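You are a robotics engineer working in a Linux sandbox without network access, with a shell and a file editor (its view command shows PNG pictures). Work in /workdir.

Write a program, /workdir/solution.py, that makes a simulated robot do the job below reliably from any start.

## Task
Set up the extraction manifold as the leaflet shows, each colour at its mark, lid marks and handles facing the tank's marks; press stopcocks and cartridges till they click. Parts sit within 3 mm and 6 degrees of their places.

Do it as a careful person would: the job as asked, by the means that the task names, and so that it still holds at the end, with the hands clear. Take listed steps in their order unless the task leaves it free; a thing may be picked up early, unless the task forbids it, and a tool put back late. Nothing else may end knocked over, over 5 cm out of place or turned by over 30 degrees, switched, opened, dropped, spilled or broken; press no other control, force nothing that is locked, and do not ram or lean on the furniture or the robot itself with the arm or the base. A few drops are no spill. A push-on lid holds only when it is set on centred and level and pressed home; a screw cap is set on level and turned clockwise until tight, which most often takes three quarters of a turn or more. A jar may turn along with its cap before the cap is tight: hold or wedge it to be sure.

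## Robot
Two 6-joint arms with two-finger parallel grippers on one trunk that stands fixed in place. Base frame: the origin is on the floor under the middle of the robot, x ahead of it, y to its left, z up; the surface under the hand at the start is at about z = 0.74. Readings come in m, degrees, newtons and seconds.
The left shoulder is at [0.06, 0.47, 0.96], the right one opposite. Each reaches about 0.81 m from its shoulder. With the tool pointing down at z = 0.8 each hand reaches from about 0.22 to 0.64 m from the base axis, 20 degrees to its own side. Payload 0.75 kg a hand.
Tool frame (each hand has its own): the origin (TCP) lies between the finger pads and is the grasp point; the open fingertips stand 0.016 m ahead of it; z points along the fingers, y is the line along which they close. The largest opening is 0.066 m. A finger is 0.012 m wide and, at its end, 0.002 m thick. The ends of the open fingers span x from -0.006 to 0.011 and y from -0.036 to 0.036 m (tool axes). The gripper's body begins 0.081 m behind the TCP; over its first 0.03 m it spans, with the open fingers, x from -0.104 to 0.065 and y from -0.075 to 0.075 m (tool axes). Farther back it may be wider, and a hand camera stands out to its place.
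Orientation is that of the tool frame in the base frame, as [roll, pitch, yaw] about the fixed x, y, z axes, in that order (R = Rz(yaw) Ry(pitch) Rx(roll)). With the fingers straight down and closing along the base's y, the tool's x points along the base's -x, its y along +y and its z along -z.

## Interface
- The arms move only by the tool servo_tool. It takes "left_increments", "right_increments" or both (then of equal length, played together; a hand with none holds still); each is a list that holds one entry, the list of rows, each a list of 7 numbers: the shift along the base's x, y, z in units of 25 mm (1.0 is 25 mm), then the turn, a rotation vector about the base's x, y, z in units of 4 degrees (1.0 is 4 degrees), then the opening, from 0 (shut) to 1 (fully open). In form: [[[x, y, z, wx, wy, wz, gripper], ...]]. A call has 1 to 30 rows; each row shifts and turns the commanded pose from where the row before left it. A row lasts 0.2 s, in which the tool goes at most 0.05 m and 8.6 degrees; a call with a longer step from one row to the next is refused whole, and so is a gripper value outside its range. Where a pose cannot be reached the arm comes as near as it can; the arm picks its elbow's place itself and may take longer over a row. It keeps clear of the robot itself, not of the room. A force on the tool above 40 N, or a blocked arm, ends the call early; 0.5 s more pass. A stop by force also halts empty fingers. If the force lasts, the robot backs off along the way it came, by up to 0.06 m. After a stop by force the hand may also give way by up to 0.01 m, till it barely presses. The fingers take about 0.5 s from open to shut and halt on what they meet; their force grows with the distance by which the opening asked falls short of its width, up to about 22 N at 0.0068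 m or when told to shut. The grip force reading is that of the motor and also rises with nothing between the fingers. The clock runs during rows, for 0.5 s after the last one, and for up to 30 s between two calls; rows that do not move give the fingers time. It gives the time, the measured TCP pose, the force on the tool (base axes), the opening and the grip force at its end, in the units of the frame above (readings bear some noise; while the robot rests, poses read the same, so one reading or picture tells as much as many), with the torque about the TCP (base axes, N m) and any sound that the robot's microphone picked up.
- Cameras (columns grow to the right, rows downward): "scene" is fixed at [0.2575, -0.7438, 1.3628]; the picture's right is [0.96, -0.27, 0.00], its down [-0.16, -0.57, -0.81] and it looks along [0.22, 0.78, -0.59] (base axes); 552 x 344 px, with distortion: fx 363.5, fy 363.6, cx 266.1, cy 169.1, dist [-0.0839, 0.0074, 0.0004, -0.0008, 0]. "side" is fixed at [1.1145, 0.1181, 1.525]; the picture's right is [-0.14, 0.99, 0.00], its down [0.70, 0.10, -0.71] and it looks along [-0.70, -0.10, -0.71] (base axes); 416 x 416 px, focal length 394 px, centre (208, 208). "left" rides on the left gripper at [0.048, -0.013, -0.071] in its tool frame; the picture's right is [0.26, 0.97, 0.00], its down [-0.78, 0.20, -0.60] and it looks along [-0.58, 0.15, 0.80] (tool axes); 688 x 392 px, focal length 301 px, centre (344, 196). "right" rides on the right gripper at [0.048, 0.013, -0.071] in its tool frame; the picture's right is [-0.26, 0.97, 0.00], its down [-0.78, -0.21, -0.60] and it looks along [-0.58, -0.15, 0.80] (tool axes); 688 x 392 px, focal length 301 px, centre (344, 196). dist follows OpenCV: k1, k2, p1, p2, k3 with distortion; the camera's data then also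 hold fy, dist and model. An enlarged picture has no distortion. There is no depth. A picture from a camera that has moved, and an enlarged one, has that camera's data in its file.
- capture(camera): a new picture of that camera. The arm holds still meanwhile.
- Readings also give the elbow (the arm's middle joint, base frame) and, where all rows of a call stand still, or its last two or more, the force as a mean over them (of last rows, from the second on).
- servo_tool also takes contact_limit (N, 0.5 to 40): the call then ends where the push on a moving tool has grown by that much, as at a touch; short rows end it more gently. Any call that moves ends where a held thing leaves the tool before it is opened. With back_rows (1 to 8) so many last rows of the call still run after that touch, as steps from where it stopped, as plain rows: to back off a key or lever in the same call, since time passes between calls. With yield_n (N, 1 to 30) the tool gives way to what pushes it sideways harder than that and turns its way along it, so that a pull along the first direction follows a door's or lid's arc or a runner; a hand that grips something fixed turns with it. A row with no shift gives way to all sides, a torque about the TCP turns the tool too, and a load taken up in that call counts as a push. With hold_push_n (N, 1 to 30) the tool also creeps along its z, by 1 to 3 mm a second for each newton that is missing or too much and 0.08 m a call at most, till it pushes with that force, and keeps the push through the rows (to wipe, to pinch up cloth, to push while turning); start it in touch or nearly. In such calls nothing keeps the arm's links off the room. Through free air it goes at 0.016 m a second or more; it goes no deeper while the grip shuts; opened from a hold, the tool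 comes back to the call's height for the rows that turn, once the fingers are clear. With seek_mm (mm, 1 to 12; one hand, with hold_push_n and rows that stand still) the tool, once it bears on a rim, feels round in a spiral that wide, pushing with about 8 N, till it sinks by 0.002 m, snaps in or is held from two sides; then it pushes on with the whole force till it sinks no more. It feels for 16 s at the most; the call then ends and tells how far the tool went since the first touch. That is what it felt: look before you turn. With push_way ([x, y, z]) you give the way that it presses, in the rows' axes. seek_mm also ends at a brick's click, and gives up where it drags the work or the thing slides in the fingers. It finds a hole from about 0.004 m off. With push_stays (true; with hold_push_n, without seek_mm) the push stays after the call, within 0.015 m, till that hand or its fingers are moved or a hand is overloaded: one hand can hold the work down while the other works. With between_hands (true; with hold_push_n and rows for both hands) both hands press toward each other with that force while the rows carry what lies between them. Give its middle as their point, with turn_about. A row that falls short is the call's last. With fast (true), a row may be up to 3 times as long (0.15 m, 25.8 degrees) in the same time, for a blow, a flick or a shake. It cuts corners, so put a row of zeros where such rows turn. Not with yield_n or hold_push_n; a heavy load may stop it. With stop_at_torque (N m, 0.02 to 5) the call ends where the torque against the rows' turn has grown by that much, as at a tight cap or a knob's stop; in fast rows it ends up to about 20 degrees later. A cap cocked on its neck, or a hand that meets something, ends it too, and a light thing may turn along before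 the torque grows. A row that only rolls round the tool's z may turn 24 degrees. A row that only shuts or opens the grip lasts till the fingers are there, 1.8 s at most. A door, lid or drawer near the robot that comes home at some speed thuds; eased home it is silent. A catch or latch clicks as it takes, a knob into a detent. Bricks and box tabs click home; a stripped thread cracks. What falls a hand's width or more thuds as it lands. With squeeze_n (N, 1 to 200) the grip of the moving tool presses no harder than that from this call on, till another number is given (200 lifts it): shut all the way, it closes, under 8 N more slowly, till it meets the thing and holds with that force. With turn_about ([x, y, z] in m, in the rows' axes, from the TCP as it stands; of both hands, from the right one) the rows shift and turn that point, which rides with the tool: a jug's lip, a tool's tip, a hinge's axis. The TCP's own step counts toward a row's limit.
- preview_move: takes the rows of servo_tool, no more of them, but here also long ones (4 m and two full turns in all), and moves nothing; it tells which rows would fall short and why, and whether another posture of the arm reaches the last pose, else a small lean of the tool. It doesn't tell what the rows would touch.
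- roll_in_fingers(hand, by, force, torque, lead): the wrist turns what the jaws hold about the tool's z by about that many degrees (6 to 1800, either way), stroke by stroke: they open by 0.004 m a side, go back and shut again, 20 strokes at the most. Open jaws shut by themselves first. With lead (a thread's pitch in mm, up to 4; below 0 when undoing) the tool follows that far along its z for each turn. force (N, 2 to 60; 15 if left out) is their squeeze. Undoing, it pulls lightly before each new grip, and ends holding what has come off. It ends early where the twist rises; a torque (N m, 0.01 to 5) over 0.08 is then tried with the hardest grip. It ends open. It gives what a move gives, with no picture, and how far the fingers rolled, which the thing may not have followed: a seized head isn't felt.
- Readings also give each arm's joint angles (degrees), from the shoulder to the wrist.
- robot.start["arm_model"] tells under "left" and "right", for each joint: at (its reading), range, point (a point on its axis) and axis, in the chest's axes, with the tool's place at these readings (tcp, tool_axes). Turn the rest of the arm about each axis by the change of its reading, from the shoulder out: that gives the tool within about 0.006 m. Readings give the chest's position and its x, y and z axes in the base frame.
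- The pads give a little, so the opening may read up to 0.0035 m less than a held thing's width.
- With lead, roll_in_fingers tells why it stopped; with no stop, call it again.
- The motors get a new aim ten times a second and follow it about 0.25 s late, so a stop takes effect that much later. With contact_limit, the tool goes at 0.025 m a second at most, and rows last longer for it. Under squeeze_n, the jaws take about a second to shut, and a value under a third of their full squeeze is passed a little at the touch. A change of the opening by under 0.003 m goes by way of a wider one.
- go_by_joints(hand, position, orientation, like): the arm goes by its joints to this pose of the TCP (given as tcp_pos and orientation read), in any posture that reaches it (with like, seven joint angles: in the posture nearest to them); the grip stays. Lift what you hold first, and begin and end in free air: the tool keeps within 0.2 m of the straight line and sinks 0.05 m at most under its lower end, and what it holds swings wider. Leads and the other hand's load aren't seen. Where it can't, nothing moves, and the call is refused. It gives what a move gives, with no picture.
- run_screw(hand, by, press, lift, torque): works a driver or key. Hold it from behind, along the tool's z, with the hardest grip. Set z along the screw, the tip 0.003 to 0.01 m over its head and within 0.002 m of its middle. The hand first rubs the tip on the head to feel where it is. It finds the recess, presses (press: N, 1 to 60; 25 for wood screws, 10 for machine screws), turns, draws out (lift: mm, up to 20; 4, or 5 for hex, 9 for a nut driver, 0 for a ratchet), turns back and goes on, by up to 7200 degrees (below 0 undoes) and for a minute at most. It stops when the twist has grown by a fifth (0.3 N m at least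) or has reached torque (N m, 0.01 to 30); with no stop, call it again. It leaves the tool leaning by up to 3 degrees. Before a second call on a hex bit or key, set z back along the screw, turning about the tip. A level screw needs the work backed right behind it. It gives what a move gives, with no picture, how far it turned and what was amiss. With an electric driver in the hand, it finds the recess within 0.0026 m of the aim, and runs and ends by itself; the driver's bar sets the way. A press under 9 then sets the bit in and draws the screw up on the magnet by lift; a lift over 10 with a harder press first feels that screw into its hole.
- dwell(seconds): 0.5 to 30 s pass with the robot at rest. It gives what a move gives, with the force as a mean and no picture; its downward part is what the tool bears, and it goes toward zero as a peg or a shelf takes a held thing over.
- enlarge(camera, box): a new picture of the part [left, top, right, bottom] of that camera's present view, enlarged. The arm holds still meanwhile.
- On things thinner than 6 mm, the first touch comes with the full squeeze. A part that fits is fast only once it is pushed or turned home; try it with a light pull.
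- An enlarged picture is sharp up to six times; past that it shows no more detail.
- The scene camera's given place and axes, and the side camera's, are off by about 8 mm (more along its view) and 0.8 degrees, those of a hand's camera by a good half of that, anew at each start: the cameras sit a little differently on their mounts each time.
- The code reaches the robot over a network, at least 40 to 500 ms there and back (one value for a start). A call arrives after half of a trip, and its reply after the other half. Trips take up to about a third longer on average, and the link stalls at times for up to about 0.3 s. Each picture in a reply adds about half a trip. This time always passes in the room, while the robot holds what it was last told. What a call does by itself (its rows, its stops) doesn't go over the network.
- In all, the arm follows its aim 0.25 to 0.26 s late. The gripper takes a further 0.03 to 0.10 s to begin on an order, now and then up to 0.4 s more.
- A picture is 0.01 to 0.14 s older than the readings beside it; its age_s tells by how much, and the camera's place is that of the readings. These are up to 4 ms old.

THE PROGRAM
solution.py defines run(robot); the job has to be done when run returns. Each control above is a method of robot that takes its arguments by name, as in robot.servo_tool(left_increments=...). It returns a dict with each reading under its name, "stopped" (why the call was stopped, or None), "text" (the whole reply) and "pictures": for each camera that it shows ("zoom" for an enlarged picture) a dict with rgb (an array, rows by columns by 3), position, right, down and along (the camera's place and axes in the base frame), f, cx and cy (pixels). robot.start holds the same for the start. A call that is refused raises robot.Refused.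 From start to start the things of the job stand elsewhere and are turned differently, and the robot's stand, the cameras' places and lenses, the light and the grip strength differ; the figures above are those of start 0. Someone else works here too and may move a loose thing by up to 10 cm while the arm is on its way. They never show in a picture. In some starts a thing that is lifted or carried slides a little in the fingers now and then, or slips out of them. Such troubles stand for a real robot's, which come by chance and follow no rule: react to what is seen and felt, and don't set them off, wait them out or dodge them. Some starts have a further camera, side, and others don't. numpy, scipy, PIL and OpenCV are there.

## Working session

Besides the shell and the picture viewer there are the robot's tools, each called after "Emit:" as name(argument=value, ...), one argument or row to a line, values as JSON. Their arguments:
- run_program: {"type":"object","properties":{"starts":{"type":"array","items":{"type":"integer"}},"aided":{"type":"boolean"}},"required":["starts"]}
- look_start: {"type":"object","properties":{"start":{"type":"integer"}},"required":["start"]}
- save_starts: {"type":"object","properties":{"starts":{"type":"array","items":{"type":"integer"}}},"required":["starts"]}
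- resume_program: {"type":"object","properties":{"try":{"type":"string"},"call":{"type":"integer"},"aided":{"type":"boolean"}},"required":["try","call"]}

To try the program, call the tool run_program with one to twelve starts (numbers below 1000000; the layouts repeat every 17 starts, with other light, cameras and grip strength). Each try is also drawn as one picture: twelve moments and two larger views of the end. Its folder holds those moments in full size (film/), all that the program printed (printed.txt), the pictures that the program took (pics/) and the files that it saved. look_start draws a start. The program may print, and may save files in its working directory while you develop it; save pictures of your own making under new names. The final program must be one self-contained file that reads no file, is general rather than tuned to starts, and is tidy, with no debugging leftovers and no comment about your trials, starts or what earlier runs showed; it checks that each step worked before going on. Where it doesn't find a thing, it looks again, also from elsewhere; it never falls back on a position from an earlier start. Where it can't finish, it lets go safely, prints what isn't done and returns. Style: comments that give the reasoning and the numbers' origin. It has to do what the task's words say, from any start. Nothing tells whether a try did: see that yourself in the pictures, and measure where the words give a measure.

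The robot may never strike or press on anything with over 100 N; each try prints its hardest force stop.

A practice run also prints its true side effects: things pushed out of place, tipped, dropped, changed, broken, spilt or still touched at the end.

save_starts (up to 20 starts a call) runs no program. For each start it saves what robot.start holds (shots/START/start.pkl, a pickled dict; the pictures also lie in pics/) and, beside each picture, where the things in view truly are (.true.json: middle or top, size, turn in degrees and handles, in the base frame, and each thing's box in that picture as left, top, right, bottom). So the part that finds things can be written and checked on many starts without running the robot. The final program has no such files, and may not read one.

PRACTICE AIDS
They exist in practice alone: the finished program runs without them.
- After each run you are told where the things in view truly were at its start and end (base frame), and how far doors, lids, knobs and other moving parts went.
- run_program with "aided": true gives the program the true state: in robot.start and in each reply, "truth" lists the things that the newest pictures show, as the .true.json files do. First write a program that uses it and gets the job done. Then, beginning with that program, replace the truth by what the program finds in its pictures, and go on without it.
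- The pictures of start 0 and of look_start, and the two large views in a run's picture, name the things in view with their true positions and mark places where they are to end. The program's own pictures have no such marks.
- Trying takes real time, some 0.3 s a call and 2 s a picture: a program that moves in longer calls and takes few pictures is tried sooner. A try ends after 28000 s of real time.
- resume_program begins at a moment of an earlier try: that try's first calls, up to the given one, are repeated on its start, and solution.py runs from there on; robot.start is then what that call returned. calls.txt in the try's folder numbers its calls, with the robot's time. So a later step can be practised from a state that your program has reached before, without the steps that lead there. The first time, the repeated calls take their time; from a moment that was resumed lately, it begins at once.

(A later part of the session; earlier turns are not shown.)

```bash
cd /workdir && cat src/e_kinematics.py src/f_arm.py
```

```text
# ------------------------------------------------------------------------------------------
# An arm's geometry. The lengths and ranges are those of robot.start["arm_model"]; the joints
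# are counted as on the right arm: waist, shoulder, elbow, forearm roll, wrist bend, wrist roll.
# ------------------------------------------------------------------------------------------

UPPER_ARM, FOREARM, WRIST_TO_TCP = 0.30594, 0.3, 0.19974
CRANK = np.arctan2(0.06, 0.3)  # the elbow stands 60 mm ahead of the upright upper arm
JOINT_RANGE = np.array([[-175, -104, 2, -175, -105, -175], [175, 70, 178, 175, 126, 175]]) * DEG


def links(joints):
    """Poses, from the shoulder, of the waist, elbow, rolled forearm (at the wrist) and TCP."""
    q = np.moveaxis(joints, -1, 0)
    waist = turn(2, q[0])
    elbow = waist @ turn(1, q[1] + CRANK) @ shift(z=UPPER_ARM) @ turn(1, q[2] - CRANK)
    wrist = elbow @ shift(z=FOREARM) @ turn(2, q[3])
    return waist, elbow, wrist, wrist @ turn(1, q[4]) @ turn(2, q[5]) @ shift(z=WRIST_TO_TCP)


def joint_axes(joints):
    """Direction of each joint's axis and a point on it, from the shoulder."""
    waist, elbow, wrist, tool = links(joints)
    return (np.array([UP, waist[:3, 1], waist[:3, 1], wrist[:3, 2], wrist[:3, 1], tool[:3, 2]]),
            np.array([waist[:3, 3]] * 2 + [elbow[:3, 3]] + [wrist[:3, 3]] * 3))


def postures(tool):
    """Joint angles for TCP poses (from the shoulder), with the wrist bent either way; NaN out of reach."""
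    wrist = tool[..., :3, 3] - WRIST_TO_TCP * tool[..., :3, 2]
    far = np.linalg.norm(wrist, axis=-1)
    with np.errstate(invalid="ignore"):
        slope = np.arccos(wrist[..., 2] / far)
        upper = slope - np.arccos((UPPER_ARM ** 2 + far ** 2 - FOREARM ** 2) / (2 * UPPER_ARM * far))
        fore = slope + np.arccos((FOREARM ** 2 + far ** 2 - UPPER_ARM ** 2) / (2 * FOREARM * far))
    rest = inverse(turn(2, heading(wrist)) @ turn(1, fore)) @ tool
    return np.stack([np.stack([
        heading(wrist), upper - CRANK, fore - upper + CRANK, np.arctan2(s * rest[..., 1, 2], s * rest[..., 0, 2]),
        s * np.arccos(np.clip(rest[..., 2, 2], -1, 1)), np.arctan2(s * rest[..., 2, 1], -s * rest[..., 2, 0])], -1)
        for s in (1, -1)], -2)


def nearest_posture(both, joints):
    return both[np.argmin(np.nan_to_num(np.abs(both - joints).sum(-1)))]


def twists(axes, points, origin):
    """How a pose at the origin steps (rows) for a turn about each axis (columns)."""
    return np.c_[cross(axes, origin - points), axes].T


class Linkage:
    """Where an arm's fingertips and camera truly are for given readings of its joints.

    errors holds the offsets of the six joints, the step of the shoulder's mounting and that of
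    the hand on the wrist. They are found at each start from pictures of the things on the bench.
    """
    # Their spread: readings are 2 to 6 degrees off in all, mostly in the wrist; a hand camera 0.5.
    SPREAD = np.r_[np.array([1, 0.6, 0.6, 2.5, 2, 2.5]) * DEG, np.repeat([2 * MM, 0.4 * DEG, 1.5 * MM, 0.5 * DEG], 3)]

    def __init__(self, shoulder, lens):
        self.shoulder = shoulder
        self.lens = lens  # the camera in the hand's frame
        self.set_errors(np.zeros(18))

    def set_errors(self, errors):
        self.errors = errors
        self.base = nudged(self.shoulder, errors[6:12])
        self.tips = nudged(FINGERTIPS, errors[12:])

    def hand(self, joints):
        return self.base @ links(joints + self.errors[:6])[3] @ self.tips

    def camera(self, joints):
        return self.hand(joints) @ self.lens

    def postures(self, hand):
        return postures(inverse(self.base) @ hand @ inverse(self.tips)) - self.errors[:6]

    def rates(self, joints, origin):
        """How a pose at the origin, which rides with the hand, steps with each of the errors."""
        axes, points = joint_axes(joints + self.errors[:6])
        columns = [twists(axes @ self.base[:3, :3].T, carry(self.base, points), origin)]
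        for frame in (self.base, self.hand(joints)):
            columns += [np.r_[frame[:3, :3], np.zeros((3, 3))], twists(frame[:3, :3].T, frame[:3, 3], origin)]
        return np.hstack(columns)


class Sighting:
    """A fit of a thing at rest, kept as its pose in the camera that saw it."""
    # Edge points are not independent, and the joints have some play: no fit is better than this.
    FLOOR = np.diag(np.r_[[0.4 * MM] * 3, [0.15 * DEG] * 3] ** 2)

    def __init__(self, linkage, joints, camera, thing, fit):
        self.linkage, self.joints, self.thing = linkage, joints, thing
        self.seen = inverse(camera) @ fit.pose
        self.information = np.linalg.inv(6 * np.linalg.inv(fit.information + belief(50, 50, 20, 20)) + self.FLOOR)

    def pose(self):
        return self.linkage.camera(self.joints) @ self.seen


def calibrate(linkages, sightings):
    """Find the arms' errors and the things' poses with which all sightings agree best."""
    things = list(dict.fromkeys(s.thing for s in sightings))
    size = 18 * len(linkages) + 6 * len(things)
    own = {linkage: np.arange(18) + 18 * k for k, linkage in enumerate(linkages)}
    own.update({thing: np.arange(6) + size - 6 * (k + 1) for k, thing in enumerate(things)})
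    for slack in (1e4, 1e3, 200, 50, 20, 12, 12, 12):  # wrong fits and moved things lose their say by degrees
        information, pull = np.zeros((size, size)), np.zeros(size)
        for linkage in linkages:
            information[own[linkage], own[linkage]] += linkage.SPREAD ** -2
            pull[own[linkage]] -= linkage.errors / linkage.SPREAD ** 2
        for thing in things:
            expected, prior = thing.resting()
            information[np.ix_(own[thing], own[thing])] += prior
            pull[own[thing]] += prior @ step_between(thing.pose, expected)
        for s in sightings:
            pose = s.pose()
            miss = step_between(pose, s.thing.pose)
            rates = np.c_[s.linkage.rates(s.joints, pose[:3, 3]), -np.eye(6)]
            weighted = rates.T @ s.information / (1 + miss @ s.information @ miss / slack)
            both = np.r_[own[s.linkage], own[s.thing]]
            information[np.ix_(both, both)] += weighted @ rates
            pull[both] += weighted @ miss
        step = np.linalg.solve(information, pull)
        for linkage in linkages:
            linkage.set_errors(linkage.errors + step[own[linkage]])
        for thing in things:
            thing.pose = nudged(thing.pose, step[own[thing]])


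# ------------------------------------------------------------------------------------------
# Driving an arm.
# ------------------------------------------------------------------------------------------

class Trouble(Exception):
    """A step did not go as meant; the caller looks again and tries anew."""


WIDE_OPEN = 66 * MM
# How far each joint comes to rest short of its aim, from friction: half the lost motion on reversing.
FRICTION_LAG = np.array([0.3, 0.72, 0.45, 0.18, 0.18, 0.25]) * DEG
# Joint steps below these move the fingertips by under 0.4 mm and are not worth breaking the friction.
LEAST_STEP = np.array([0.04, 0.04, 0.06, 0.12, 0.1, 0.15]) * DEG
STIFFNESS = np.array([43, 80, 220, 10, 40, 7])  # N m per radian, measured by pressing on the bench
FASTEST_JOINT = 9 * DEG  # per row, so that the soft joints keep near the planned path


def camera_in(picture):
    pose = shift(*picture["position"])
    pose[:3, :3] = Rotation.from_matrix(np.c_[picture["right"], picture["down"], picture["along"]]).as_matrix()
    return pose


class Arm:
    """One arm with its gripper and camera. Poses given to it and by it are true ones, of the hand's frame."""

    def __init__(self, robot, side):
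        self.robot, self.side = robot, side
        self.mirror = 1 if side == "right" else -1
        self.wide = robot.start["pictures"].get(side) or robot.capture(camera=side)["pictures"][side]
        self.mount = inverse(self.tcp_in(robot.start)) @ camera_in(self.wide)
        self.linkage = Linkage(shift(0.06, -0.47 * self.mirror, 0.96), inverse(FINGERTIPS) @ self.mount)
        self.gains = np.ones(3)  # that take the colour cast out of its pictures
        self.load = self.in_hand = None
        self.sounds = ""
        self.read(robot.start)
        self.opening = self.gap
        # servo_tool only takes steps. This is where they are thought to have left the motors' aim,
        # less the arm's sag; every move corrects it.
        self.aim = self.tcp(self.joints)

    def tcp_in(self, reply):
        pose = shift(*reply[self.side + "_tcp_pos"])
        pose[:3, :3] = Rotation.from_euler("xyz", reply[self.side + "_orientation"], degrees=True).as_matrix()
        return pose

    def tcp(self, joints):
        return self.linkage.shoulder @ links(joints)[3]

    def tcp_rates(self, joints):
        return twists(*joint_axes(joints), links(joints)[3][:3, 3])

    def joints_near(self, joints, tcp):
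        """The joints that give a TCP pose close to theirs; damped, as a straight wrist leaves two rolls open."""
        weights = np.repeat([1, 0.1], 3)
        for _ in range(2):
            rates = self.tcp_rates(joints) * weights[:, None]
            miss = step_between(self.tcp(joints), tcp) * weights
            joints = joints + np.linalg.solve(rates.T @ rates + 2e-4 * np.eye(6), rates.T @ miss)
        return joints

    def read(self, reply):
        joints = np.array(reply[self.side + "_joint angles"])[[0, 1, 3, 4, 5, 6]] * DEG
        joints[[0, 3, 5]] *= self.mirror
        self.take_joints(self.joints_near(joints, self.tcp_in(reply)))  # the pose is read more finely
        self.gap = reply[self.side + "_gripper_width"]
        self.force = np.array(reply.get(self.side + "_mean force", reply[self.side + "_wrist_force"]))

    def take_joints(self, joints):
        self.joints = joints
        if self.load:
            self.load.pose = self.hand @ self.in_hand

    @property
    def hand(self):
        return self.linkage.hand(self.joints)

    def joints_for(self, hand, near=None):
        joints = nearest_posture(self.linkage.postures(hand), self.joints if near is None else near)
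        if not ((joints > JOINT_RANGE[0]) & (joints < JOINT_RANGE[1])).all():
            raise Trouble(f"the {self.side} arm does not reach")
        return joints

    def send(self, aims, **options):
        """Take the motors' aim through these TCP poses, a row each where the rows' limits allow."""
        rows = []
        for aim in aims:
            step = step_between(self.aim, aim) / np.repeat([25 * MM, 4 * DEG], 3)
            count = int(max(np.linalg.norm(step[:3]), np.linalg.norm(step[3:])) / 1.95) + 1
            rows += [(step / count).tolist() + [float(np.clip(self.opening / WIDE_OPEN, 0, 1))]] * count
            self.aim = aim
        for batch in np.array_split(rows, (len(rows) + 29) // 30):
            reply = self.robot.servo_tool(**{self.side + "_increments": [batch.tolist()]}, **options)
            self.read(reply)
            self.sounds += reply["text"]
            if reply["stopped"]:
                self.aim = self.tcp(self.joints)
                raise Trouble(f"the {self.side} arm was stopped: {reply['stopped']}")

    def follow(self, path, free=True):
        """Go through the joint angles, a row each. Moving joints are aimed ahead by their friction lag.

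        A last row takes that lead off again, or the joints would creep on. In free air, what they
        then miss tells how far off the aim was thought to be.
        """
        path = np.vstack([self.joints, path])
        moving = np.ptp(path, axis=0) > LEAST_STEP
        leads = FRICTION_LAG * np.sign(np.diff(path, axis=0)) * moving
        self.send(self.tcp(np.vstack([path[1:] + leads, [path[-1] + leads[-1]] * 2, path[-1]])))
        if free:
            miss = self.joints_near(path[-1], self.tcp(self.joints)) - path[-1]
            stirred = moving | (np.abs(self.joints - path[0]) > 2 * LEAST_STEP)
            # Each landing also scatters by about 0.8 mm, so a short move is only half believed.
            share = 0.85 if max(np.ptp(path, axis=0).max() / 20, np.abs(miss[:3]).max()) > 0.4 * DEG else 0.45
            self.aim = nudged(self.aim, share * self.tcp_rates(path[-1]) @ (miss * stirred))

    def joint_line(self, start, end, pace=1.0):
        """Rows straight through joint space: at full pace 30 mm or 6 degrees of the tool each, eased at the ends."""
        poses = self.tcp(np.linspace(start, end, 7))
        distance, angle = np.sum([apart(a, b) for a, b in zip(poses, poses[1:])], 0)
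        count = int(max(distance / 0.03, angle / (6 * DEG), np.abs(end - start).max() / FASTEST_JOINT) / pace) + 2
        speeds = np.r_[0.5, np.ones(count - 2), 0.5]
        return start + (end - start) * (np.cumsum(speeds) / speeds.sum())[:, None]

    def straight_path(self, hand, stride):
        start = self.hand
        step = step_between(start, hand)
        count = int(max(np.linalg.norm(step[:3]) / stride, np.linalg.norm(step[3:]) / (3 * DEG))) + 1
        path = [self.joints]
        for k in range(1, count + 1):
            joints = self.joints_for(nudged(start, step * k / count), path[-1])
            path += list(np.linspace(path[-1], joints, int(np.abs(joints - path[-1]).max() / FASTEST_JOINT) + 2)[1:])
        return np.array(path[1:])

    def glide(self, hand, stride=12 * MM, free=True):
        self.follow(self.straight_path(hand, stride), free)

    def settle(self, hand, tolerance=1 * MM, points=np.zeros((1, 3)), loose=None, tries=5):
        """Land again and again till the points (in the hand's frame) are in place; along loose they matter less."""
        for _ in range(tries):
            miss = carry(self.hand, points) - carry(hand, points)
            if loose is not None:
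                miss -= 0.6 * np.outer(miss @ loose, loose)
            if np.linalg.norm(miss, axis=1).max() < tolerance:
                return
            self.glide(hand)

    def push(self, force, point):
        """Press at a point and ease off. Each joint is aimed ahead by as much as it gives under that force."""
        ahead = self.linkage.rates(self.joints, point)[:3, :6].T @ force / STIFFNESS
        start, count = self.joints, int(np.linalg.norm(force) / 2.5) + 2
        self.follow(start + np.outer(np.linspace(0, 1, count)[1:], ahead), free=False)
        self.pressed = self.hand
        note("press", self.force, (self.joints - start) / DEG, ahead / DEG)
        self.send(self.tcp(np.linspace(start + ahead, self.joints, count)[1:]))

    def grip(self, opening):
        self.opening = opening
        self.send([self.aim] * 3)

    def picture(self, box=None):
        """A picture from the hand's camera, whole or of a box in it; it also tells where the arm has crept."""
        if box is None:
            picture = self.robot.capture(camera=self.side)["pictures"][self.side]
        else:
            picture = self.robot.enlarge(camera=self.side, box=[float(v) for v in box])["pictures"]["zoom"]
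        self.take_joints(self.joints_near(self.joints, camera_in(picture) @ inverse(self.mount)))
        return picture
```

```bash
cd /workdir && cat src/g_cell.py src/i_plan.py
```

```text
# ------------------------------------------------------------------------------------------
# The work cell: what is where, looking at it, and moving through it without touching anything.
# ------------------------------------------------------------------------------------------

ROOMY = 20 * MM  # more room than this is not told apart
FOUND = 0.5      # the merit from which a fit is believed


class Thing:
    def __init__(self, name, shape, flat=False):
        self.name, self.shape = name, shape
        self.flat = flat  # known to stand flat on the bench
        self.pose = None

    @property
    def middle(self):
        return carry(self.pose, self.shape.middle)

    def resting(self):
        """Its pose if it stood level, and how sure that is: others may stand on a board or half on it."""
        level = shift(*self.pose[:2, 3], BENCH + (0 if self.flat else 4 * MM)) @ turn(2, heading(self.pose[:3, 0]))
        return level, belief(1e3, 0.3, 0.1, 1e3) if self.flat else belief(1e3, 6, 10, 1e3)


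class Cell:
    def __init__(self, robot):
        self.arms = self.left, self.right = Arm(robot, "left"), Arm(robot, "right")
        self.tank = Thing("tank", tank_shape(), flat=True)
        self.rack, self.lid = Rack(self.tank), Lid(self.tank)
        self.boards = [Thing("tube board", tube_board_shape(), flat=True),
                       Thing("cartridge board", cartridge_board_shape(), flat=True)]
        self.leaflet = Thing("leaflet", leaflet_shape(), flat=True)
        self.tubes = [Tube(colour, self.rack) for colour in COLOURS]
        self.stopcocks = [Stopcock(colour, self.lid) for colour in COLOURS]
        self.cartridges = [Cartridge(colour, self.lid) for colour in COLOURS]
        self.large = [self.tank, self.lid, self.rack] + self.boards
        self.small = self.tubes + self.stopcocks + self.cartridges
        self.random = np.random.default_rng(0)

    def other(self, arm):
        return self.left if arm is self.right else self.right

    def known(self, but=()):
        return [t for t in self.large + self.small + [self.leaflet] if t.pose is not None and t not in but]

    # ---- keeping clear ----

    def obstacles(self, but=(), arm=None):
        """(shape, pose) of all known things but some, and of an arm."""
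        found = [(thing.shape, thing.pose) for thing in self.known(but)] + [(TRUNK, np.eye(4))]
        if arm:
            found += [(Hand.at(arm.gap).body, arm.hand), (FOREARM_SHAPE, arm.linkage.base @ links(arm.joints)[1])]
        return found

    @staticmethod
    def room(points, radii, obstacles, bench=True, most=ROOMY):
        """For each set of balls (sets by points by 3), the least distance to the obstacles and the bench."""
        flat = points.reshape(-1, 3)
        far = most + np.max(radii)
        distances = np.minimum(flat[:, 2] - BENCH if bench else far, np.full(len(flat), far))
        x, y, z = np.ascontiguousarray(flat.T)
        low, high = np.array([x.min(), y.min(), z.min()]), np.array([x.max(), y.max(), z.max()])
        for shape, pose in obstacles:
            middle, half = carry(pose, shape.middle), np.abs(pose[:3, :3]) @ shape.half + far
            if (middle - half < high).all() and (middle + half > low).all():
                near = np.flatnonzero(np.abs(z - middle[2]) < half[2])
                near = near[(np.abs(x[near] - middle[0]) < half[0]) & (np.abs(y[near] - middle[1]) < half[1])]
                distances[near] = np.minimum(distances[near], shape.distances(carry(inverse(pose), flat[near]), far))
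        return np.minimum((distances.reshape(points.shape[:-1]) - radii).min(-1), most)

    def room_along(self, arm, path):
        """The room that the arm and its load have at each of these joint angles."""
        obstacles = self.obstacles([arm.load], self.other(arm))
        hand, hands = Hand.at(max(arm.gap, arm.opening)), arm.linkage.hand(path)
        points, radii = hand.points[::2], hand.radii[::2]
        if arm.load:
            skin = carry(arm.in_hand, arm.load.shape.skin)
            points, radii = np.r_[points, skin], np.r_[radii, np.zeros(len(skin))]
        forearm = carry(arm.linkage.base @ links(path)[1], np.outer(np.linspace(0, FOREARM, 12), UP))
        return np.minimum(self.room(carry(hands, points), radii, obstacles), self.room(forearm, 40 * MM, obstacles))

    def go(self, arm, goal):
        """Move to the joint angles: directly, by a raised way, or by a detour."""
        start = arm.joints
        ends = self.room_along(arm, np.array([start, goal]))

        def passable(corners):
            path = np.vstack([arm.joint_line(a, b, 0.5) for a, b in zip(corners, corners[1:])])
            rows = np.arange(len(path))
            # Where an end is tight, the room may grow gradually from there.
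            needed = np.minimum(np.minimum(ends[0] + 2 * MM * rows, ends[1] + 2 * MM * rows[::-1]), ROOMY) - 4 * MM
            return all((self.room_along(arm, path[k::3]) > needed[k::3]).all() for k in range(min(3, len(path))))

        def ways():
            yield []
            raised = np.array([0, -1, 0, 0, 0.6, 0]) * DEG
            for a, b in sorted(itertools.product((0, 7, 15, 28), repeat=2), key=sum)[1:]:
                yield [start + a * raised] * (a > 0) + [goal + b * raised] * (b > 0)
            for k in range(80):
                spread = np.array([8, 10, 15, 15, 15, 15]) * DEG * (1 + k / 40)
                yield [end + 18 * raised + self.random.normal(0, spread) for end in (start, goal)]

        for vias in ways():
            corners = [start] + [np.clip(via, *JOINT_RANGE * 0.96) for via in vias] + [goal]
            if passable(corners):
                arm.follow(np.vstack([arm.joint_line(a, b) for a, b in zip(corners, corners[1:])]))
                return
        raise Trouble(f"no free way for the {arm.side} arm")

    def park(self, arm):
        """Out to the arm's own side, high, fingers down."""
        goal = np.array([12 * arm.mirror, -25, 105, 0, 85, 0]) * DEG
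        if np.abs(arm.joints - goal).max() > 5 * DEG:
            self.go(arm, goal)

    # ---- looking ----

    def view(self, arm, points=None, margin=0.0):
        """A picture enlarged to the points with a margin (m) round them, or else the whole picture."""
        box = None
        if points is not None:
            whole = View(arm.wide, arm.linkage.camera(arm.joints))
            pixels, depth = whole.project(points)
            border = (margin * whole.focal / depth)[:, None]
            low, high = np.clip([(pixels - border).min(0), (pixels + border).max(0)], 0, whole.size)
            size = whole.size * np.clip(((high - low) / whole.size).max(), 1 / 6, 1)  # sharp up to six times
            if size[0] < 0.9 * whole.size[0]:
                corner = np.clip((low + high - size) / 2, 0, whole.size - size - 0.01)
                box = np.r_[corner, corner + size]
        return self.view_of(arm, arm.picture(box))

    def view_of(self, arm, picture):
        view = View(picture, arm.linkage.camera(arm.joints), arm.gains)
        other = self.other(arm)
        view.arm, view.joints = arm, arm.joints
        view.hands = view.screens = [(Hand.at(arm.gap).screen, arm.hand), (Hand.at(other.gap).body, other.hand)]
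        return view

    def screen(self, view, thing):
        """Let all else that may stand before the thing hide it in the view."""
        view.screens = view.hands + [(t.shape, t.pose) for t in self.known([thing])]
        return view

    def track(self, view, thing, reach, prior):
        """Fit the thing near where it is thought to be, and take that pose if the fit is good."""
        self.screen(view, thing)
        guesses = [thing.pose]
        if reach > 3 * MM:
            guesses.append(slide(view, thing.shape, thing.pose, reach, max(1 * MM, reach / 25), level=False)[0])
        fit = max((refine([view], thing.shape, guess, prior, 3 * MM, thing.pose) for guess in guesses),
                  key=lambda f: f.merit)
        fit = refine([view], thing.shape, fit.pose, prior, 1.5 * MM, thing.pose)
        if fit.merit > FOUND:
            self.place(thing, fit.pose)
        return fit

    def manifold(self):
        return [self.tank] + [part for part in [self.rack, self.lid] + self.small if part.seated]

    def place(self, thing, pose):
        """Note a new pose of the thing; what is assembled with it goes along."""
        if thing.pose is not None and thing in self.manifold():
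            change = pose @ inverse(thing.pose)
            for other in self.manifold():
                other.pose = change @ other.pose
        thing.pose = pose


# ------------------------------------------------------------------------------------------
# Choosing grasps. A part must be taken as it lies and set down upright, far from the shoulders,
# so one grasp seldom serves for both. Then it goes from hand to hand, once or twice.
# ------------------------------------------------------------------------------------------

APPROACH = 45 * MM  # the straight last stretch toward a grasp
EASY_ROOM = 5 * MM  # about twice what the hand misses its aim by
HANDOVER_COST = 1.5
AROUND = 24         # grasps round an axis, 15 degrees apart


def strain(value, easy, impossible):
    """A cost: none while the value is easy, up to 1 at the impossible, and infinite beyond."""
    share = np.nan_to_num((easy - value) / (easy - impossible), nan=2)
    return np.where(share > 1, np.inf, np.maximum(share, 0) ** 2)


def reach(arm, hands):
    """Cost of passing a few hand poses (the last stack axis) in one posture, and the joints at the first."""
    q = np.nan_to_num(arm.linkage.postures(hands), nan=np.pi)
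    margin = np.minimum(q - JOINT_RANGE[0], JOINT_RANGE[1] - q).min(-1)
    # A nearly straight elbow or wrist needs large joint moves for small corrections.
    cost = (strain(margin / DEG, 18, 4) + strain(q[..., 2] / DEG, 50, 26) + strain(np.abs(q[..., 4]) / DEG, 22, 7)
            + 0.08 * (q[..., 3] ** 2 + 0.5 * q[..., 5] ** 2)).max(-2)
    cost += strain(np.ptp(q, axis=-3).max(-1) / DEG, 30, 70)
    best = cost.argmin(-1)[..., None, None]
    return cost.min(-1), np.take_along_axis(q[..., 0, :, :], best, -2)[..., 0, :]


class Grasps:
    """Hand poses in a part's frame, each with the width gripped and a cost."""

    def __init__(self, poses, widths, costs):
        self.poses = poses.reshape(-1, 4, 4)
        self.widths, self.costs = [np.broadcast_to(v, poses.shape[:-2]).ravel() for v in (widths, costs)]

    def __add__(self, other):
        return Grasps(*[np.concatenate(pair) for pair in zip(vars(self).values(), vars(other).values())])

    def __getitem__(self, index):
        return Grasps(self.poses[index], self.widths[index], self.costs[index])

    def plus(self, costs):
        return Grasps(self.poses, self.widths, self.costs + costs)

    def cheapest(self, count):
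        order = np.argsort(self.costs, kind="stable")[:count]
        return self[order[np.isfinite(self.costs[order])]]


def round_grasps(x, height, width, leans, cost=0.0, deep=4, around=np.arange(AROUND) * 360 / AROUND):
    """Grasps across an upright cylinder (mm). Lean 0 comes from above, 90 from the side; the hand's
    camera may be on either side, and the fingertips reach deep beyond the axis."""
    lean, flip, side = np.meshgrid(leans, [0, 180], around, indexing="ij")
    poses = (shift(x * MM, 0, height * MM) @ turn(2, side * DEG) @ turn(1, (180 - lean) * DEG)
             @ turn(2, flip * DEG) @ shift(z=deep * MM))
    return Grasps(poses, width * MM, cost(lean, flip) if callable(cost) else cost)


class Relay:
    """The ways to pass a part from grasps of one arm to grasps of the other. costs begins as a
    hopeful guess from reach alone; check() works one pair out in full."""
    TURNS = Rotation.random(500, random_state=0).as_matrix()

    def __init__(self, cell, part, giver, given, taken):
        self.cell, self.part, self.arms, self.sets = cell, part, (giver, cell.other(giver)), (given, taken)
        self.sites = shift(np.resize([0.36, 0.44], len(self.TURNS)), 0, 1.0 + part.shape.radius / 2)
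        self.sites[:, :3, :3] = self.TURNS
        self.sites = self.sites @ shift(*-part.shape.middle)
        self.reaches = [reach(arm, (self.sites @ grasps.poses[:, None])[:, :, None])[0].astype(np.float32)
                        for arm, grasps in zip(self.arms, self.sets)]
        facing = angle_between(given.poses[:, None, :3, 2], taken.poses[:, :3, 2]) / DEG
        along = np.abs(given.poses[:, None, :3, 3] - taken.poses[:, :3, 3]).max(-1)
        self.fixed = given.costs[:, None] + taken.costs + strain(facing, 110, 55) + strain(along, 12 * MM, 6 * MM)
        self.costs = self.fixed + [(row + self.reaches[1]).min(1) for row in self.reaches[0]]
        self.checked = {}

    def check(self, i, j):
        pair = self.sets[0][i], self.sets[1][j]
        between = inverse(pair[0].poses[0]) @ pair[1].poses[0]
        spare, backs = 2 * self.part.spare, shift(z=np.array([0, -0.2, -0.5]) * APPROACH)
        room = ROOMY
        for holder, mover, pose in ((pair[0], pair[1], between), (pair[1], pair[0], inverse(between))):
            still = [(Hand.at(holder.widths[0]).body, np.eye(4))]
            for gap, poses in ((mover.widths[0], pose[None]), (mover.widths[0] + spare, pose @ backs)):
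                hand = Hand.at(gap)
                if room > 0:
                    room = min(room, self.cell.room(carry(poses, hand.points), hand.radii, still, bench=False).min())
        cost, site = self.fixed[i, j] + 2 * strain(room, EASY_ROOM, 1 * MM), None
        if np.isfinite(cost):
            sites = self.sites[np.argsort(self.reaches[0][i] + self.reaches[1][j])[:6]]
            extra = np.zeros(len(sites))
            for arm, grasp in zip(self.arms, pair):
                hands, hand = (sites @ grasp.poses[0])[:, None] @ shift(z=[-APPROACH, 0]), Hand.at(WIDE_OPEN / 2)
                room = self.cell.room(carry(hands, hand.points[::5]), hand.radii[::5], self.cell.obstacles([self.part]))
                extra += reach(arm, hands)[0] + strain(room.min(1), ROOMY, ROOMY / 2)
            cost, site = cost + extra.min(), sites[extra.argmin()]
        self.costs[i, j], self.checked[i, j] = cost, site


class Plan:
    """How a part gets to its seat: the first grasp and, unless that will do, the next hand's and where they meet."""

    def __init__(self, cost=np.inf, arm=None, grasp=None, next_grasp=None, site=None):
        self.cost, self.arm, self.grasp, self.next_grasp, self.site = cost, arm, grasp, next_grasp, site


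class Planner:
    def __init__(self, cell):
        self.cell = cell
        self.finishes = {}

    def crowding(self, part, hands, widths, costs):
        """The costs with what it adds that the opened hand comes near other things at these poses."""
        obstacles, room = self.cell.obstacles([part]), np.where(np.isfinite(costs), ROOMY, 0)
        for width in np.unique(widths):
            hand = Hand.at(part.opening(width))
            # A thin sample of the hand's points comes first, as it rules out most poses.
            for k, stride in [(0, 15), (0, 1)] + [(k, 3) for k in range(1, hands.shape[1])]:
                left = np.flatnonzero((widths == width) & (room > 0))
                for some in np.array_split(left, len(left) // (60 * stride) + 1) if len(left) else ():
                    points = carry(hands[some, k], hand.points[::stride])
                    room[some] = np.minimum(room[some], Cell.room(points, hand.radii[::stride], obstacles, most=EASY_ROOM))
        return costs + 2 * strain(room, EASY_ROOM, 0.5 * MM)

    def picking(self, arm, part, grasps):
        """Cost of taking the part from where it is with each grasp."""
        at = part.pose @ grasps.poses
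        way = at[:, None] @ shift(z=np.array([0, -0.4, -1]) * APPROACH)
        costs = reach(arm, np.concatenate([way, (shift(z=part.lift) @ at)[:, None]], 1))[0]
        return self.crowding(part, way, grasps.widths, costs + np.where(np.isfinite(grasps.costs), 0, np.inf))

    def placing(self, arm, part, at, widths):
        """Cost of seating the part with the hand ending at each of these poses in the frame of its base."""
        way = part.base.pose @ shift(z=np.array([0, 0.15, 0.4, 1]) * part.hover) @ at[:, None]
        return self.crowding(part, way[:, :3], np.broadcast_to(widths, len(at)), reach(arm, way)[0])

    def finishing(self, arm, part):
        """Cost of seating the part with each of its grasps, in the best of its seats."""
        base, costs = self.finishes.get((arm, part), (None, None))
        if base is None or np.abs(base - part.base.pose).max() > 0.012:
            grasps = part.grasps
            costs, seating = np.full(len(grasps.costs), np.inf), part.seating(grasps.poses)
            stride = AROUND if part.round else 1
            for seat, penalty in zip(part.seats[::stride], part.seat_costs[::stride]):
                tried = np.flatnonzero(np.isfinite(seating + grasps.costs) & (costs > penalty))
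                if len(tried):
                    found = self.placing(arm, part, seat @ grasps.poses[tried], grasps.widths[tried])
                    costs[tried] = np.minimum(costs[tried], found + penalty)
                if part.round:
                    costs = np.repeat(costs.reshape(-1, AROUND).min(1), AROUND)
            self.finishes[arm, part] = base, costs = part.base.pose, costs + seating
        return costs

    def seat_for(self, arm, part):
        """The best seat for the part as the arm holds it, and its cost."""
        grasp = inverse(arm.in_hand)
        costs = self.placing(arm, part, part.seats @ grasp, arm.gap) + part.seat_costs + part.seating(grasp)
        return part.seats[costs.argmin()], costs.min()

    def relayed(self, part, arm, sets):
        """The best plan through these sets of grasps, held by the arm and the other one in turn."""
        if not all(len(grasps.costs) for grasps in sets):
            return Plan()
        relays = [Relay(self.cell, part, giver, given, taken)
                  for giver, given, taken in zip((arm, self.cell.other(arm)), sets, sets[1:])]
        best = Plan()
        for count in range(2500):
            totals = relays[0].costs.min(0) + (relays[1].costs.min(1) if len(relays) > 1 else 0)
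            j = totals.argmin()
            if totals[j] + HANDOVER_COST * len(relays) >= best.cost or (count > 300 and best.arm):
                break
            pairs = [(relays[0].costs[:, j].argmin(), j)] + [(j, relay.costs[j].argmin()) for relay in relays[1:]]
            for relay, pair in zip(relays, pairs):
                if pair not in relay.checked:
                    relay.check(*pair)
            cost = sum(relay.costs[pair] for relay, pair in zip(relays, pairs)) + HANDOVER_COST * len(relays)
            if cost < best.cost:
                best = Plan(cost - 1e-6, arm, sets[0][pairs[0][0]], sets[1][j], relays[0].checked[pairs[0]])
        return best

    def plan(self, part):
        cell, grasps = self.cell, part.grasps
        ends = {arm: grasps.plus(self.finishing(arm, part)) for arm in cell.arms}
        holder = next((arm for arm in cell.arms if arm.load is part), None)
        if holder:
            starts = {holder: Grasps(inverse(holder.in_hand), holder.gap, 0.0)}
            # A little keener on the grasp in hand than on a fresh one, so that it isn't passed to and fro.
            plans = [Plan(self.seat_for(holder, part)[1] - 1, holder, starts[holder])]
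        else:
            pickings = {arm: self.picking(arm, part, grasps) for arm in cell.arms}
            starts = {arm: grasps.plus(costs).cheapest(120) for arm, costs in pickings.items()}
            direct = {arm: ends[arm].plus(costs).cheapest(1) for arm, costs in pickings.items()}
            plans = [Plan()] + [Plan(best.costs[0], arm, best) for arm, best in direct.items() if len(best.costs)]
        middles = grasps.plus(cell.random.uniform(0, 0.5, len(grasps.costs))).cheapest(150)
        for handovers, (arm, start) in itertools.product((1, 2), starts.items()):
            last = ends[cell.other(arm) if handovers == 1 else arm].cheapest(250)
            least = np.min(start.costs, initial=np.inf) + np.min(last.costs, initial=np.inf) + HANDOVER_COST * handovers
            if part.light and least + 0.7 * handovers < min(plan.cost for plan in plans):
                plans.append(self.relayed(part, arm, [start] + [middles] * (handovers - 1) + [last]))
        return min(plans, key=lambda plan: plan.cost)
```

```bash
cd /workdir && cat src/j_parts.py src/k_steps.py dev/dbg.py dev/aid1.py dev/parts.py
```

```text
class Part(Thing):
    """A thing to be set into its base. seats are its right poses there, in the base's frame."""
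    light = True     # may go from hand to hand
    round = False    # any turn about its axis will do
    plugs = False    # is pressed till it clicks
    spare = 5 * MM   # how far the open fingers stand off it
    lift = 40 * MM   # raises it clear of where it was

    def __init__(self, name, shape, base, seat, grasps, mouth, hover, spins=(0,), drops=(0,)):
        """mouth: how far (mm) above its seat it begins to enter; hover: where it is clear of all;
        drops: heights from which it may be let slide down, where the fingers cannot follow."""
        super().__init__(name, shape)
        self.base, self.mouth, self.hover = base, mouth * MM, hover * MM
        spins = np.arange(AROUND) * 360 / AROUND if self.round else spins
        drop, spin = [v.ravel() for v in np.meshgrid(drops, spins, indexing="ij")]
        self.seat = shift(seat[0] * MM, 0, seat[1] * MM)
        self.seats = shift(z=drop * MM) @ self.seat @ turn(2, spin * DEG)
        self.seat_costs = (drop / 14) ** 2
        self.seated = False
        room = np.zeros(len(grasps.costs))
        for width in np.unique(grasps.widths):
            some = grasps.widths == width
            points = carry(grasps.poses[some], Hand.at(width + 3 * MM).points[::2])
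            room[some] = Cell.room(points, 0, [(shape, np.eye(4))], bench=False, most=1 * MM)
        self.grasps = grasps.plus(np.where(room < 0.5 * MM, np.inf, 0))  # only the pads may touch it

    def opening(self, width):
        return min(width + 2 * self.spare, WIDE_OPEN)

    def seating(self, grasps):
        """What it costs to seat it with these grasps, apart from reach and room."""
        return strain(angle_between(grasps[..., :3, 2], -UP) / DEG, 0, 110)


class Rack(Part):
    light, spare, lift = False, 2.5 * MM, 100 * MM

    def __init__(self, tank):
        around = np.add.outer([90, 270], [-20, -10, 0, 10, 20]).ravel()
        first, second = [round_grasps(x, POST_TOP - 8, 12, range(0, 70, 10), around=around).plus(np.resize(np.abs(np.cos(around * DEG)), 140)) for x in span(2 * POST_X)]
        super().__init__("rack", rack_shape(), tank, (0, TANK_FLOOR), first + second, TANK_RIM - TANK_FLOOR,
                         TANK_RIM - TANK_FLOOR + 25, spins=(0, 180), drops=(0, 6, 12, 18, 25))


class Lid(Part):
    light, lift = False, 70 * MM

    def __init__(self, tank):
        grasps = round_grasps(0, LID_TOP - 3, 60, range(0, 70, 10), around=(0, 180))
        for x in (-20, 20):
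            grasps += round_grasps(x, PORT_TOP - 3, 11.5, range(0, 70, 10), 1.0, deep=1)
        super().__init__("lid", lid_shape(), tank, (0, TANK_RIM - LID_UNDERSIDE), grasps, LID_UNDERSIDE, 45)


class Tube(Part):
    round, spare, lift = True, 3.5 * MM, 90 * MM

    def __init__(self, colour, rack):
        grasps = round_grasps(0, 75, 16, range(0, 100, 10)) + round_grasps(0, 50, 16, range(45, 130, 15))
        super().__init__(COLOURS[colour] + " tube", tube_shape(colour), rack, (SEATS[colour], RACK_FLOOR), grasps,
                         RACK_DECK - RACK_FLOOR, 115, drops=(0, 6, 12, 18, 25, 32))


class Stopcock(Part):
    plugs = True

    def __init__(self, colour, lid):
        grasps = round_grasps(0, 26, 12, range(0, 130, 15)) + round_grasps(0, 11, 13, range(60, 190, 15))
        super().__init__(COLOURS[colour] + " stopcock", stopcock_shape(colour), lid, (SEATS[colour], PORT_TOP - TIP),
                         grasps, TIP, 45)


class Cartridge(Part):
    round = plugs = True

    def __init__(self, colour, lid):
        grasps = round_grasps(0, 22, 16, range(45, 140, 15)) + round_grasps(0, 52, 16, range(45, 140, 15), 0.5)
        super().__init__(COLOURS[colour] + " cartridge", cartridge_shape(colour), lid,
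                         (SEATS[colour], PORT_TOP + STOPCOCK_TOP - 2 * TIP), grasps, TIP, 45)


# ------------------------------------------------------------------------------------------
# Handling the parts.
# ------------------------------------------------------------------------------------------

class Worker:
    def __init__(self, cell, finder):
        self.cell, self.finder, self.planner = cell, finder, Planner(cell)

    def sight(self, arm, thing, reach=15 * MM):
        view = self.cell.view(arm, carry(thing.pose, thing.shape.corners), reach)
        if self.cell.track(view, thing, reach, belief(10, 1.5, 0.2, 3) if thing.flat else belief(6, 3, 1, 8) if thing.pose[2, 2] > 0.99 else belief(6, 3, 8, 8)).merit < FOUND:
            raise Trouble(f"the {thing.name} is not where it was thought to be")
        return view

    def sight_load(self, arm, view=None):
        part = arm.load
        view = view or self.cell.view(arm, carry(part.pose, part.shape.corners), 5 * MM)
        frame = np.kron(np.eye(2), arm.hand[:3, :3])
        prior = frame @ np.diag(np.r_[np.array([3, 1, 3]) * MM, np.array([4, 10, 4]) * DEG] ** -2.0) @ frame.T
        fit = self.cell.track(view, part, 6 * MM, prior)
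        arm.in_hand = inverse(arm.hand) @ part.pose
        return fit

    def close_on(self, arm, part, grasp):
        pose, width = grasp.poses[0], grasp.widths[0]
        arm.opening = part.opening(width)
        self.cell.go(arm, reach(arm, part.pose @ pose @ shift(z=[-APPROACH, 0]))[1])
        self.sight(arm, part)
        target = part.pose @ pose
        arm.settle(target @ shift(z=-16 * MM), 1.5 * MM, loose=target[:3, 2])
        arm.glide(target, 8 * MM)
        arm.settle(target, 1.2 * MM, tries=3)
        arm.grip(0)
        if abs(arm.gap - width) > 4 * MM:
            raise Trouble(f"the fingers missed the {part.name}")
        arm.load, arm.in_hand = part, inverse(arm.hand) @ part.pose

    def pick(self, arm, part, grasp):
        self.cell.park(self.cell.other(arm))
        self.close_on(arm, part, grasp)
        arm.glide(shift(z=part.lift) @ arm.hand)
        self.sight_load(arm)

    def let_go(self, arm):
        part, arm.load = arm.load, None
        arm.grip(part.opening(arm.gap + 1 * MM))
        best = None
        for share in np.linspace(0, 1, 5):
            way = unit(share * UP - (1 - share) * arm.hand[:3, 2] + 1e-3)
            try:
                path = arm.straight_path(shift(*way * APPROACH) @ arm.hand, 9 * MM)
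            except Trouble:
                continue
            room = self.cell.room_along(arm, path)
            merit = 3 * room.min() + room.mean()
            if best is None or merit > best[0]:
                best = merit, path
        if best:
            arm.follow(best[1])

    def hand_over(self, part, plan):
        giver, taker = plan.arm, self.cell.other(plan.arm)
        self.cell.go(giver, reach(giver, plan.site @ plan.grasp.poses[0] @ shift(z=[0, -APPROACH]))[1])
        self.close_on(taker, part, plan.next_grasp)
        self.let_go(giver)
        self.cell.park(giver)
        self.sight_load(taker)

    def seat(self, arm, part):
        cell, base = self.cell, part.base
        seat = self.planner.seat_for(arm, part)[0]
        drop = seat[2, 3] - part.seat[2, 3]

        def hand_at(height):
            return base.pose @ shift(z=np.asarray(height) - drop) @ seat @ inverse(arm.in_hand)

        hover = reach(arm, hand_at([part.hover, drop]))[1]
        if not part.light:
            cell.go(arm, self.vantage(arm, base, hover))
            self.sight(arm, base)
            hover = reach(arm, hand_at([part.hover, drop]))[1]
        cell.go(arm, hover)
        arm.sounds = ''
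        corners = part.shape.corners[part.shape.corners[:, 2] < 1 * MM]
        for height in (part.hover, part.mouth + 4 * MM):
            if height < part.hover:
                arm.settle(hand_at(height), 1.5 * MM, carry(arm.in_hand, corners), UP)
            view = cell.view(arm, np.r_[carry(part.pose, part.shape.corners), carry(base.pose @ shift(z=part.mouth) @ part.seat, corners)], 15 * MM)
            self.sight_load(arm, view)
            if part.light:
                cell.track(view, base, 10 * MM if height == part.hover else 3 * MM, belief(4, 2, 0.2, 1))
        arm.settle(hand_at(part.mouth + 3 * MM), 0.8 * MM, carry(arm.in_hand, corners), UP)
        for height in [part.mouth - 7 * MM] + list(np.arange(drop, part.mouth - 10 * MM, 15 * MM)[::-1]):
            arm.glide(hand_at(height), 5 * MM, free=False)
            note("lowered", part.name, height / MM, step_between(hand_at(height), arm.hand) / U6, arm.force)
            for radius in (1.2, 2.4, 3.6, 5, None):
                lag = arm.hand[2, 3] - hand_at(height)[2, 3]
                if part.plugs or lag < 4 * MM:
                    break
                if radius is None:
                    self.sight_load(arm)
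                    arm.glide(hand_at(part.hover))
                    raise Trouble(f"the {part.name} does not go in")
                angles = np.linspace(0, 2.5 * np.pi, 16)
                hands = shift(radius * MM * np.cos(angles), radius * MM * np.sin(angles)) @ hand_at(max(height, height + lag - 7 * MM))
                arm.follow([arm.joints_for(hand) for hand in hands] + [arm.joints_for(hand_at(height))], free=False)
                note("wiggled", radius, step_between(hand_at(height), arm.hand) / U6, arm.force)
        if part.plugs:
            for force in (1.5, 3, 4.5, 6, 8):
                if "snap" in arm.sounds:
                    break
                arm.push(-force * base.pose[:3, 2], part.pose[:3, 3])
                note("pushed", force, step_between(hand_at(0), arm.hand) / U6)
            self.sight_load(arm)
            if "snap" not in arm.sounds:
                arm.glide(hand_at(part.hover))
                raise Trouble(f"the {part.name} does not click")
        self.let_go(arm)
        part.pose = base.pose @ shift(z=-drop) @ seat
        view = cell.view(arm, carry(part.pose, part.shape.corners), 25 * MM)
        cell.track(view, part, 8 * MM, belief(3, 3, 3 if part.light else 0.3, 3))
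        note("RESULT", part.name, step_between(base.pose @ shift(z=-drop) @ seat, part.pose) / U6, truly(part))
        part.seated = True

    def vantage(self, arm, thing, near):
        """Joint angles near these from which the most of the thing shows past the hand and its load."""
        cell, hand = self.cell, arm.linkage.hand(near)
        choices = []
        for offset in itertools.product((-0.1, -0.05, 0, 0.05, 0.1), (-0.1, -0.05, 0, 0.05, 0.1), (0, 0.05)):
            moved = shift(*offset) @ hand
            try:
                joints = arm.joints_for(moved, near)
            except Trouble:
                continue
            view = View(arm.wide, moved @ arm.linkage.lens)
            view.screens = [(Hand.at(arm.gap).screen, moved)] + [
                (t.shape, moved @ arm.in_hand if t is arm.load else t.pose) for t in cell.known([thing])]
            outline = Outline(view, thing.shape, thing.pose)
            choices.append((len(outline.points) * (1 - 2 * np.linalg.norm(offset)), joints))
        for _, joints in sorted(choices, key=lambda choice: -choice[0]):
            if cell.room_along(arm, joints[None])[0] > 12 * MM:
                return joints
        return near

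    def install(self, part):
        while not part.seated:
            plan = self.planner.plan(part)
            note("plan", part.name, plan)
            if not plan.arm or not np.isfinite(plan.cost):
                raise Trouble(f"no way to take the {part.name} to its place")
            if plan.arm.load is not part:
                self.pick(plan.arm, part, plan.grasp)
            elif plan.next_grasp:
                self.hand_over(part, plan)
            else:
                self.seat(plan.arm, part)


# ---- development wrapper: logging only ----
import os, pickle, time, traceback, re
cv2.setNumThreads(1)
np.set_printoptions(precision=1, suppress=True, linewidth=200)
U6 = np.array([MM] * 3 + [DEG] * 3)
START = int(os.getcwd().split('start')[-1].split('_')[0]) if '_start' in os.getcwd() else 0
DBG = dict(t=0, n=0, truth={}, calls=0, pics=0, cell=None)
LOG = open('log.txt', 'w') if '_start' in os.getcwd() else None
def _gs(g):
    G = g.poses[0]; return f"({G[0,3]*1e3:.0f},z{G[2,3]*1e3:.0f} l{angle_between(G[:3,2],-UP)/DEG:.0f}{'^' if G[2,0]>.01 else ''})"
Plan.__repr__ = lambda p: f"{p.cost:.1f}" + (p.arm.side[0].upper() + _gs(p.grasp) + (_gs(p.next_grasp) if p.next_grasp else '') if p.arm else '')
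def note(*a):
    print(f"{DBG['t']:.0f}s c{DBG['calls']}", *[f'{x:.1f}' if isinstance(x, float) else re.sub(r'\[ +', '[', re.sub(' +', ' ', str(x))) for x in a], file=LOG, flush=True)
def _key(n):
    w = n.split(); return ' '.join(w[-2:]) if 'board' in n else (w[0] + ' ' + w[-1] if w[0] in COLOURS.values() else w[-1])
def true_of(thing, fresh=False):
    t = DBG['truth'].get(thing.name)
    if t is None or (fresh and t['call'] != DBG['lastpic']): return None
    return shift(*t['centre']) @ turn(2, t['yaw'] * DEG) @ turn(0, t.get('tilt', 0) * DEG) @ shift(*-thing.shape.middle)
class Spy:
    def __init__(s, r):
        s.r = r; s.start = r.start; s.Refused = r.Refused; s.take(r.start, True)
    def take(s, r, pic):
        DBG['t'] = r.get('time', DBG['t'])
        if pic:
            DBG['lastpic'] = DBG['calls']
            for t in r.get('truth', []): DBG['truth'][_key(t['name'])] = dict(t, call=DBG['calls'])
    def __getattr__(s, n):
        def f(**k):
            r = getattr(s.r, n)(**k); DBG['calls'] += 1; DBG['pics'] += bool(r.get('pictures')); s.take(r, bool(r.get('pictures')))
            odd = [l for l in r['text'].split('\n') if not re.match(r'(time|left|right|chest|stops so|stopped in)', l)] if not r.get('pictures') else []
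            if odd or r['stopped']: note('TEXT', odd, r['stopped'])
            return r
        return f
def overlay(view, items, text):
    im = np.clip(view.image, 0, 255).astype(np.uint8)[:, :, ::-1].copy()
    for shape, pose, col in items:
        for u in Outline(view, shape, pose).pixels: cv2.circle(im, tuple((u * 8).astype(int)), 10, col, -1, cv2.LINE_AA, 3)
    DBG['n'] += 1
    for c, w in (((0, 0, 0), 3), ((0, 255, 255), 1)): cv2.putText(im, f"{DBG['n']} {text}", (3, im.shape[0] - 6), 0, .7, c, w)
    cv2.imwrite(f"v{DBG['n']:03d}.jpg", im)
    return f"v{DBG['n']}"
def versus(thing, pose):
    T = true_of(thing, True)
    if T is None: return ''
    t = DBG['truth'][thing.name]
    return f"err {(carry(pose, thing.shape.middle) - t['centre']) / MM} tilt {angle_between(pose[:3, 2], UP) / DEG:.1f}/{t.get('tilt', 0)} yaw {heading(pose[:3, 0]) / DEG:.1f}/{t['yaw']}"
_track = Cell.track
def track(self, view, thing, *a, **k):
    before = thing.pose; f = _track(self, view, thing, *a, **k)
    n = overlay(view, [(thing.shape, f.pose, (255, 0, 255))], f'{thing.name} {f.merit:.2f}')
    note(n, thing.name, f'm{f.merit:.2f} n{f.count}', step_between(before, f.pose) / U6, versus(thing, f.pose))
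    pickle.dump(dict(rgb=cv2.imencode('.png', view.rgb)[1], f=view.focal, c=view.centre + .5, pose=view.pose, gains=view.gains, name=thing.name, before=before, fit=f.pose, args=a, kw=k, side=view.arm.side,
                     things={t.name: t.pose for t in self.known()}, hands=[(x.gap, x.hand) for x in (view.arm, self.other(view.arm))], truth=dict(DBG['truth'])), open(f"v{DBG['n']:03d}.pkl", 'wb'))
    return f
if LOG: Cell.track = track
_settle = Arm.settle
def settle(self, hand, *a, **k):
    c = DBG['calls']; r = _settle(self, hand, *a, **k); note('settle', self.side, DBG['calls'] - c, step_between(hand, self.hand) / U6); return r
Arm.settle = settle
_grip = Arm.grip
def grip(self, o, *a, **k):
    h = self.hand; _grip(self, o, *a, **k); note('grip', self.side, o / MM, self.gap / MM, step_between(h, self.hand)[:3] / MM)
Arm.grip = grip

def truly(part):
    P, B = true_of(part), true_of(part.base)
    if P is None or B is None: return ''
    return f"truly {(carry(inverse(B @ part.seat), carry(P, part.shape.middle)) - part.shape.middle) / MM} tilt {DBG['truth'][part.name].get('tilt')} yaw {wrapped(heading(P[:3, 0]) - heading(B[:3, 0])) / DEG:.0f}"
_send = Arm.send
MOV = open('moves.pkl', 'wb') if LOG else None
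_read = Arm.read
def read(self, r):
    _read(self, r); self.wrench = np.r_[self.force, r[self.side + '_wrist_torque']]; self.squeeze = r[self.side + '_grasp_force']
Arm.read = read
def send(self, aims, **k):
    q0, a0 = self.joints, self.aim
    try: _send(self, aims, **k)
    finally: pickle.dump(dict(call=DBG['calls'], side=self.side, q0=q0, q=self.joints, a0=a0, aims=np.array(aims), w=self.wrench, load=self.load and self.load.name, gap=self.gap, sq=self.squeeze), MOV); MOV.flush()
Arm.send = send
def run(robot):
    robot = Spy(robot); t0 = time.time()
    cell = Cell(robot); K = pickle.load(open(f'/workdir/dev/cal{START}.pkl', 'rb'))['K']
    for n, t in pickle.load(open('/workdir/dev/truth.pkl', 'rb'))[START % 17].items(): DBG['truth'].setdefault(_key(n), dict(t, call=-1))
    for a in cell.arms:
        a.linkage.lens = K[a.side][0]; a.linkage.set_errors(K[a.side][1])
        rgb = a.wide['rgb'].reshape(-1, 3).astype(float); r = rgb / (rgb[:, 1:2] + 1); m = (r[:, 0] > .6) & (r[:, 0] < .9) & (r[:, 2] < 1.02) & (rgb[:, 1] > 60) & (rgb[:, 1] < 245)
        if m.sum() > 3000: a.gains = np.array([.78, 1, .9]) / np.median(r[m], 0)
    def seed(t):
        if true_of(t) is not None: cell.place(t, true_of(t))
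    for t in cell.large + cell.small + [cell.leaflet]: seed(t)
    if cell.leaflet.pose is None: cell.leaflet.pose = shift(.81, -.03, BENCH) @ turn(2, -90 * DEG)
    w = Worker(cell, None)
    for a in cell.arms: a.glide(shift(z=.05) @ a.hand)
    for p in PARTS(cell):
        for k in range(3):
            try:
                w.install(p); break
            except Trouble as e:
                note('TROUBLE', e); robot.capture(camera='scene')
                for t in (p, cell.tank):
                    if not any(a.load is t for a in cell.arms): seed(t)
                for a in cell.arms:
                    try:
                        if not a.load: a.grip(30 * MM)
                        a.glide(shift(z=.03) @ a.hand)
                    except Trouble as e: note('TROUBLE2', e)
            except Exception: note(traceback.format_exc()); return
        if any(a.load for a in cell.arms) or not p.seated: break
    print(DBG['t'], DBG['calls'], DBG['pics'], time.time() - t0, time.process_time())
PARTS=lambda c:[c.rack,c.tubes[0],c.tubes[3],c.lid,c.stopcocks[1],c.stopcocks[2],c.cartridges[1]]
```

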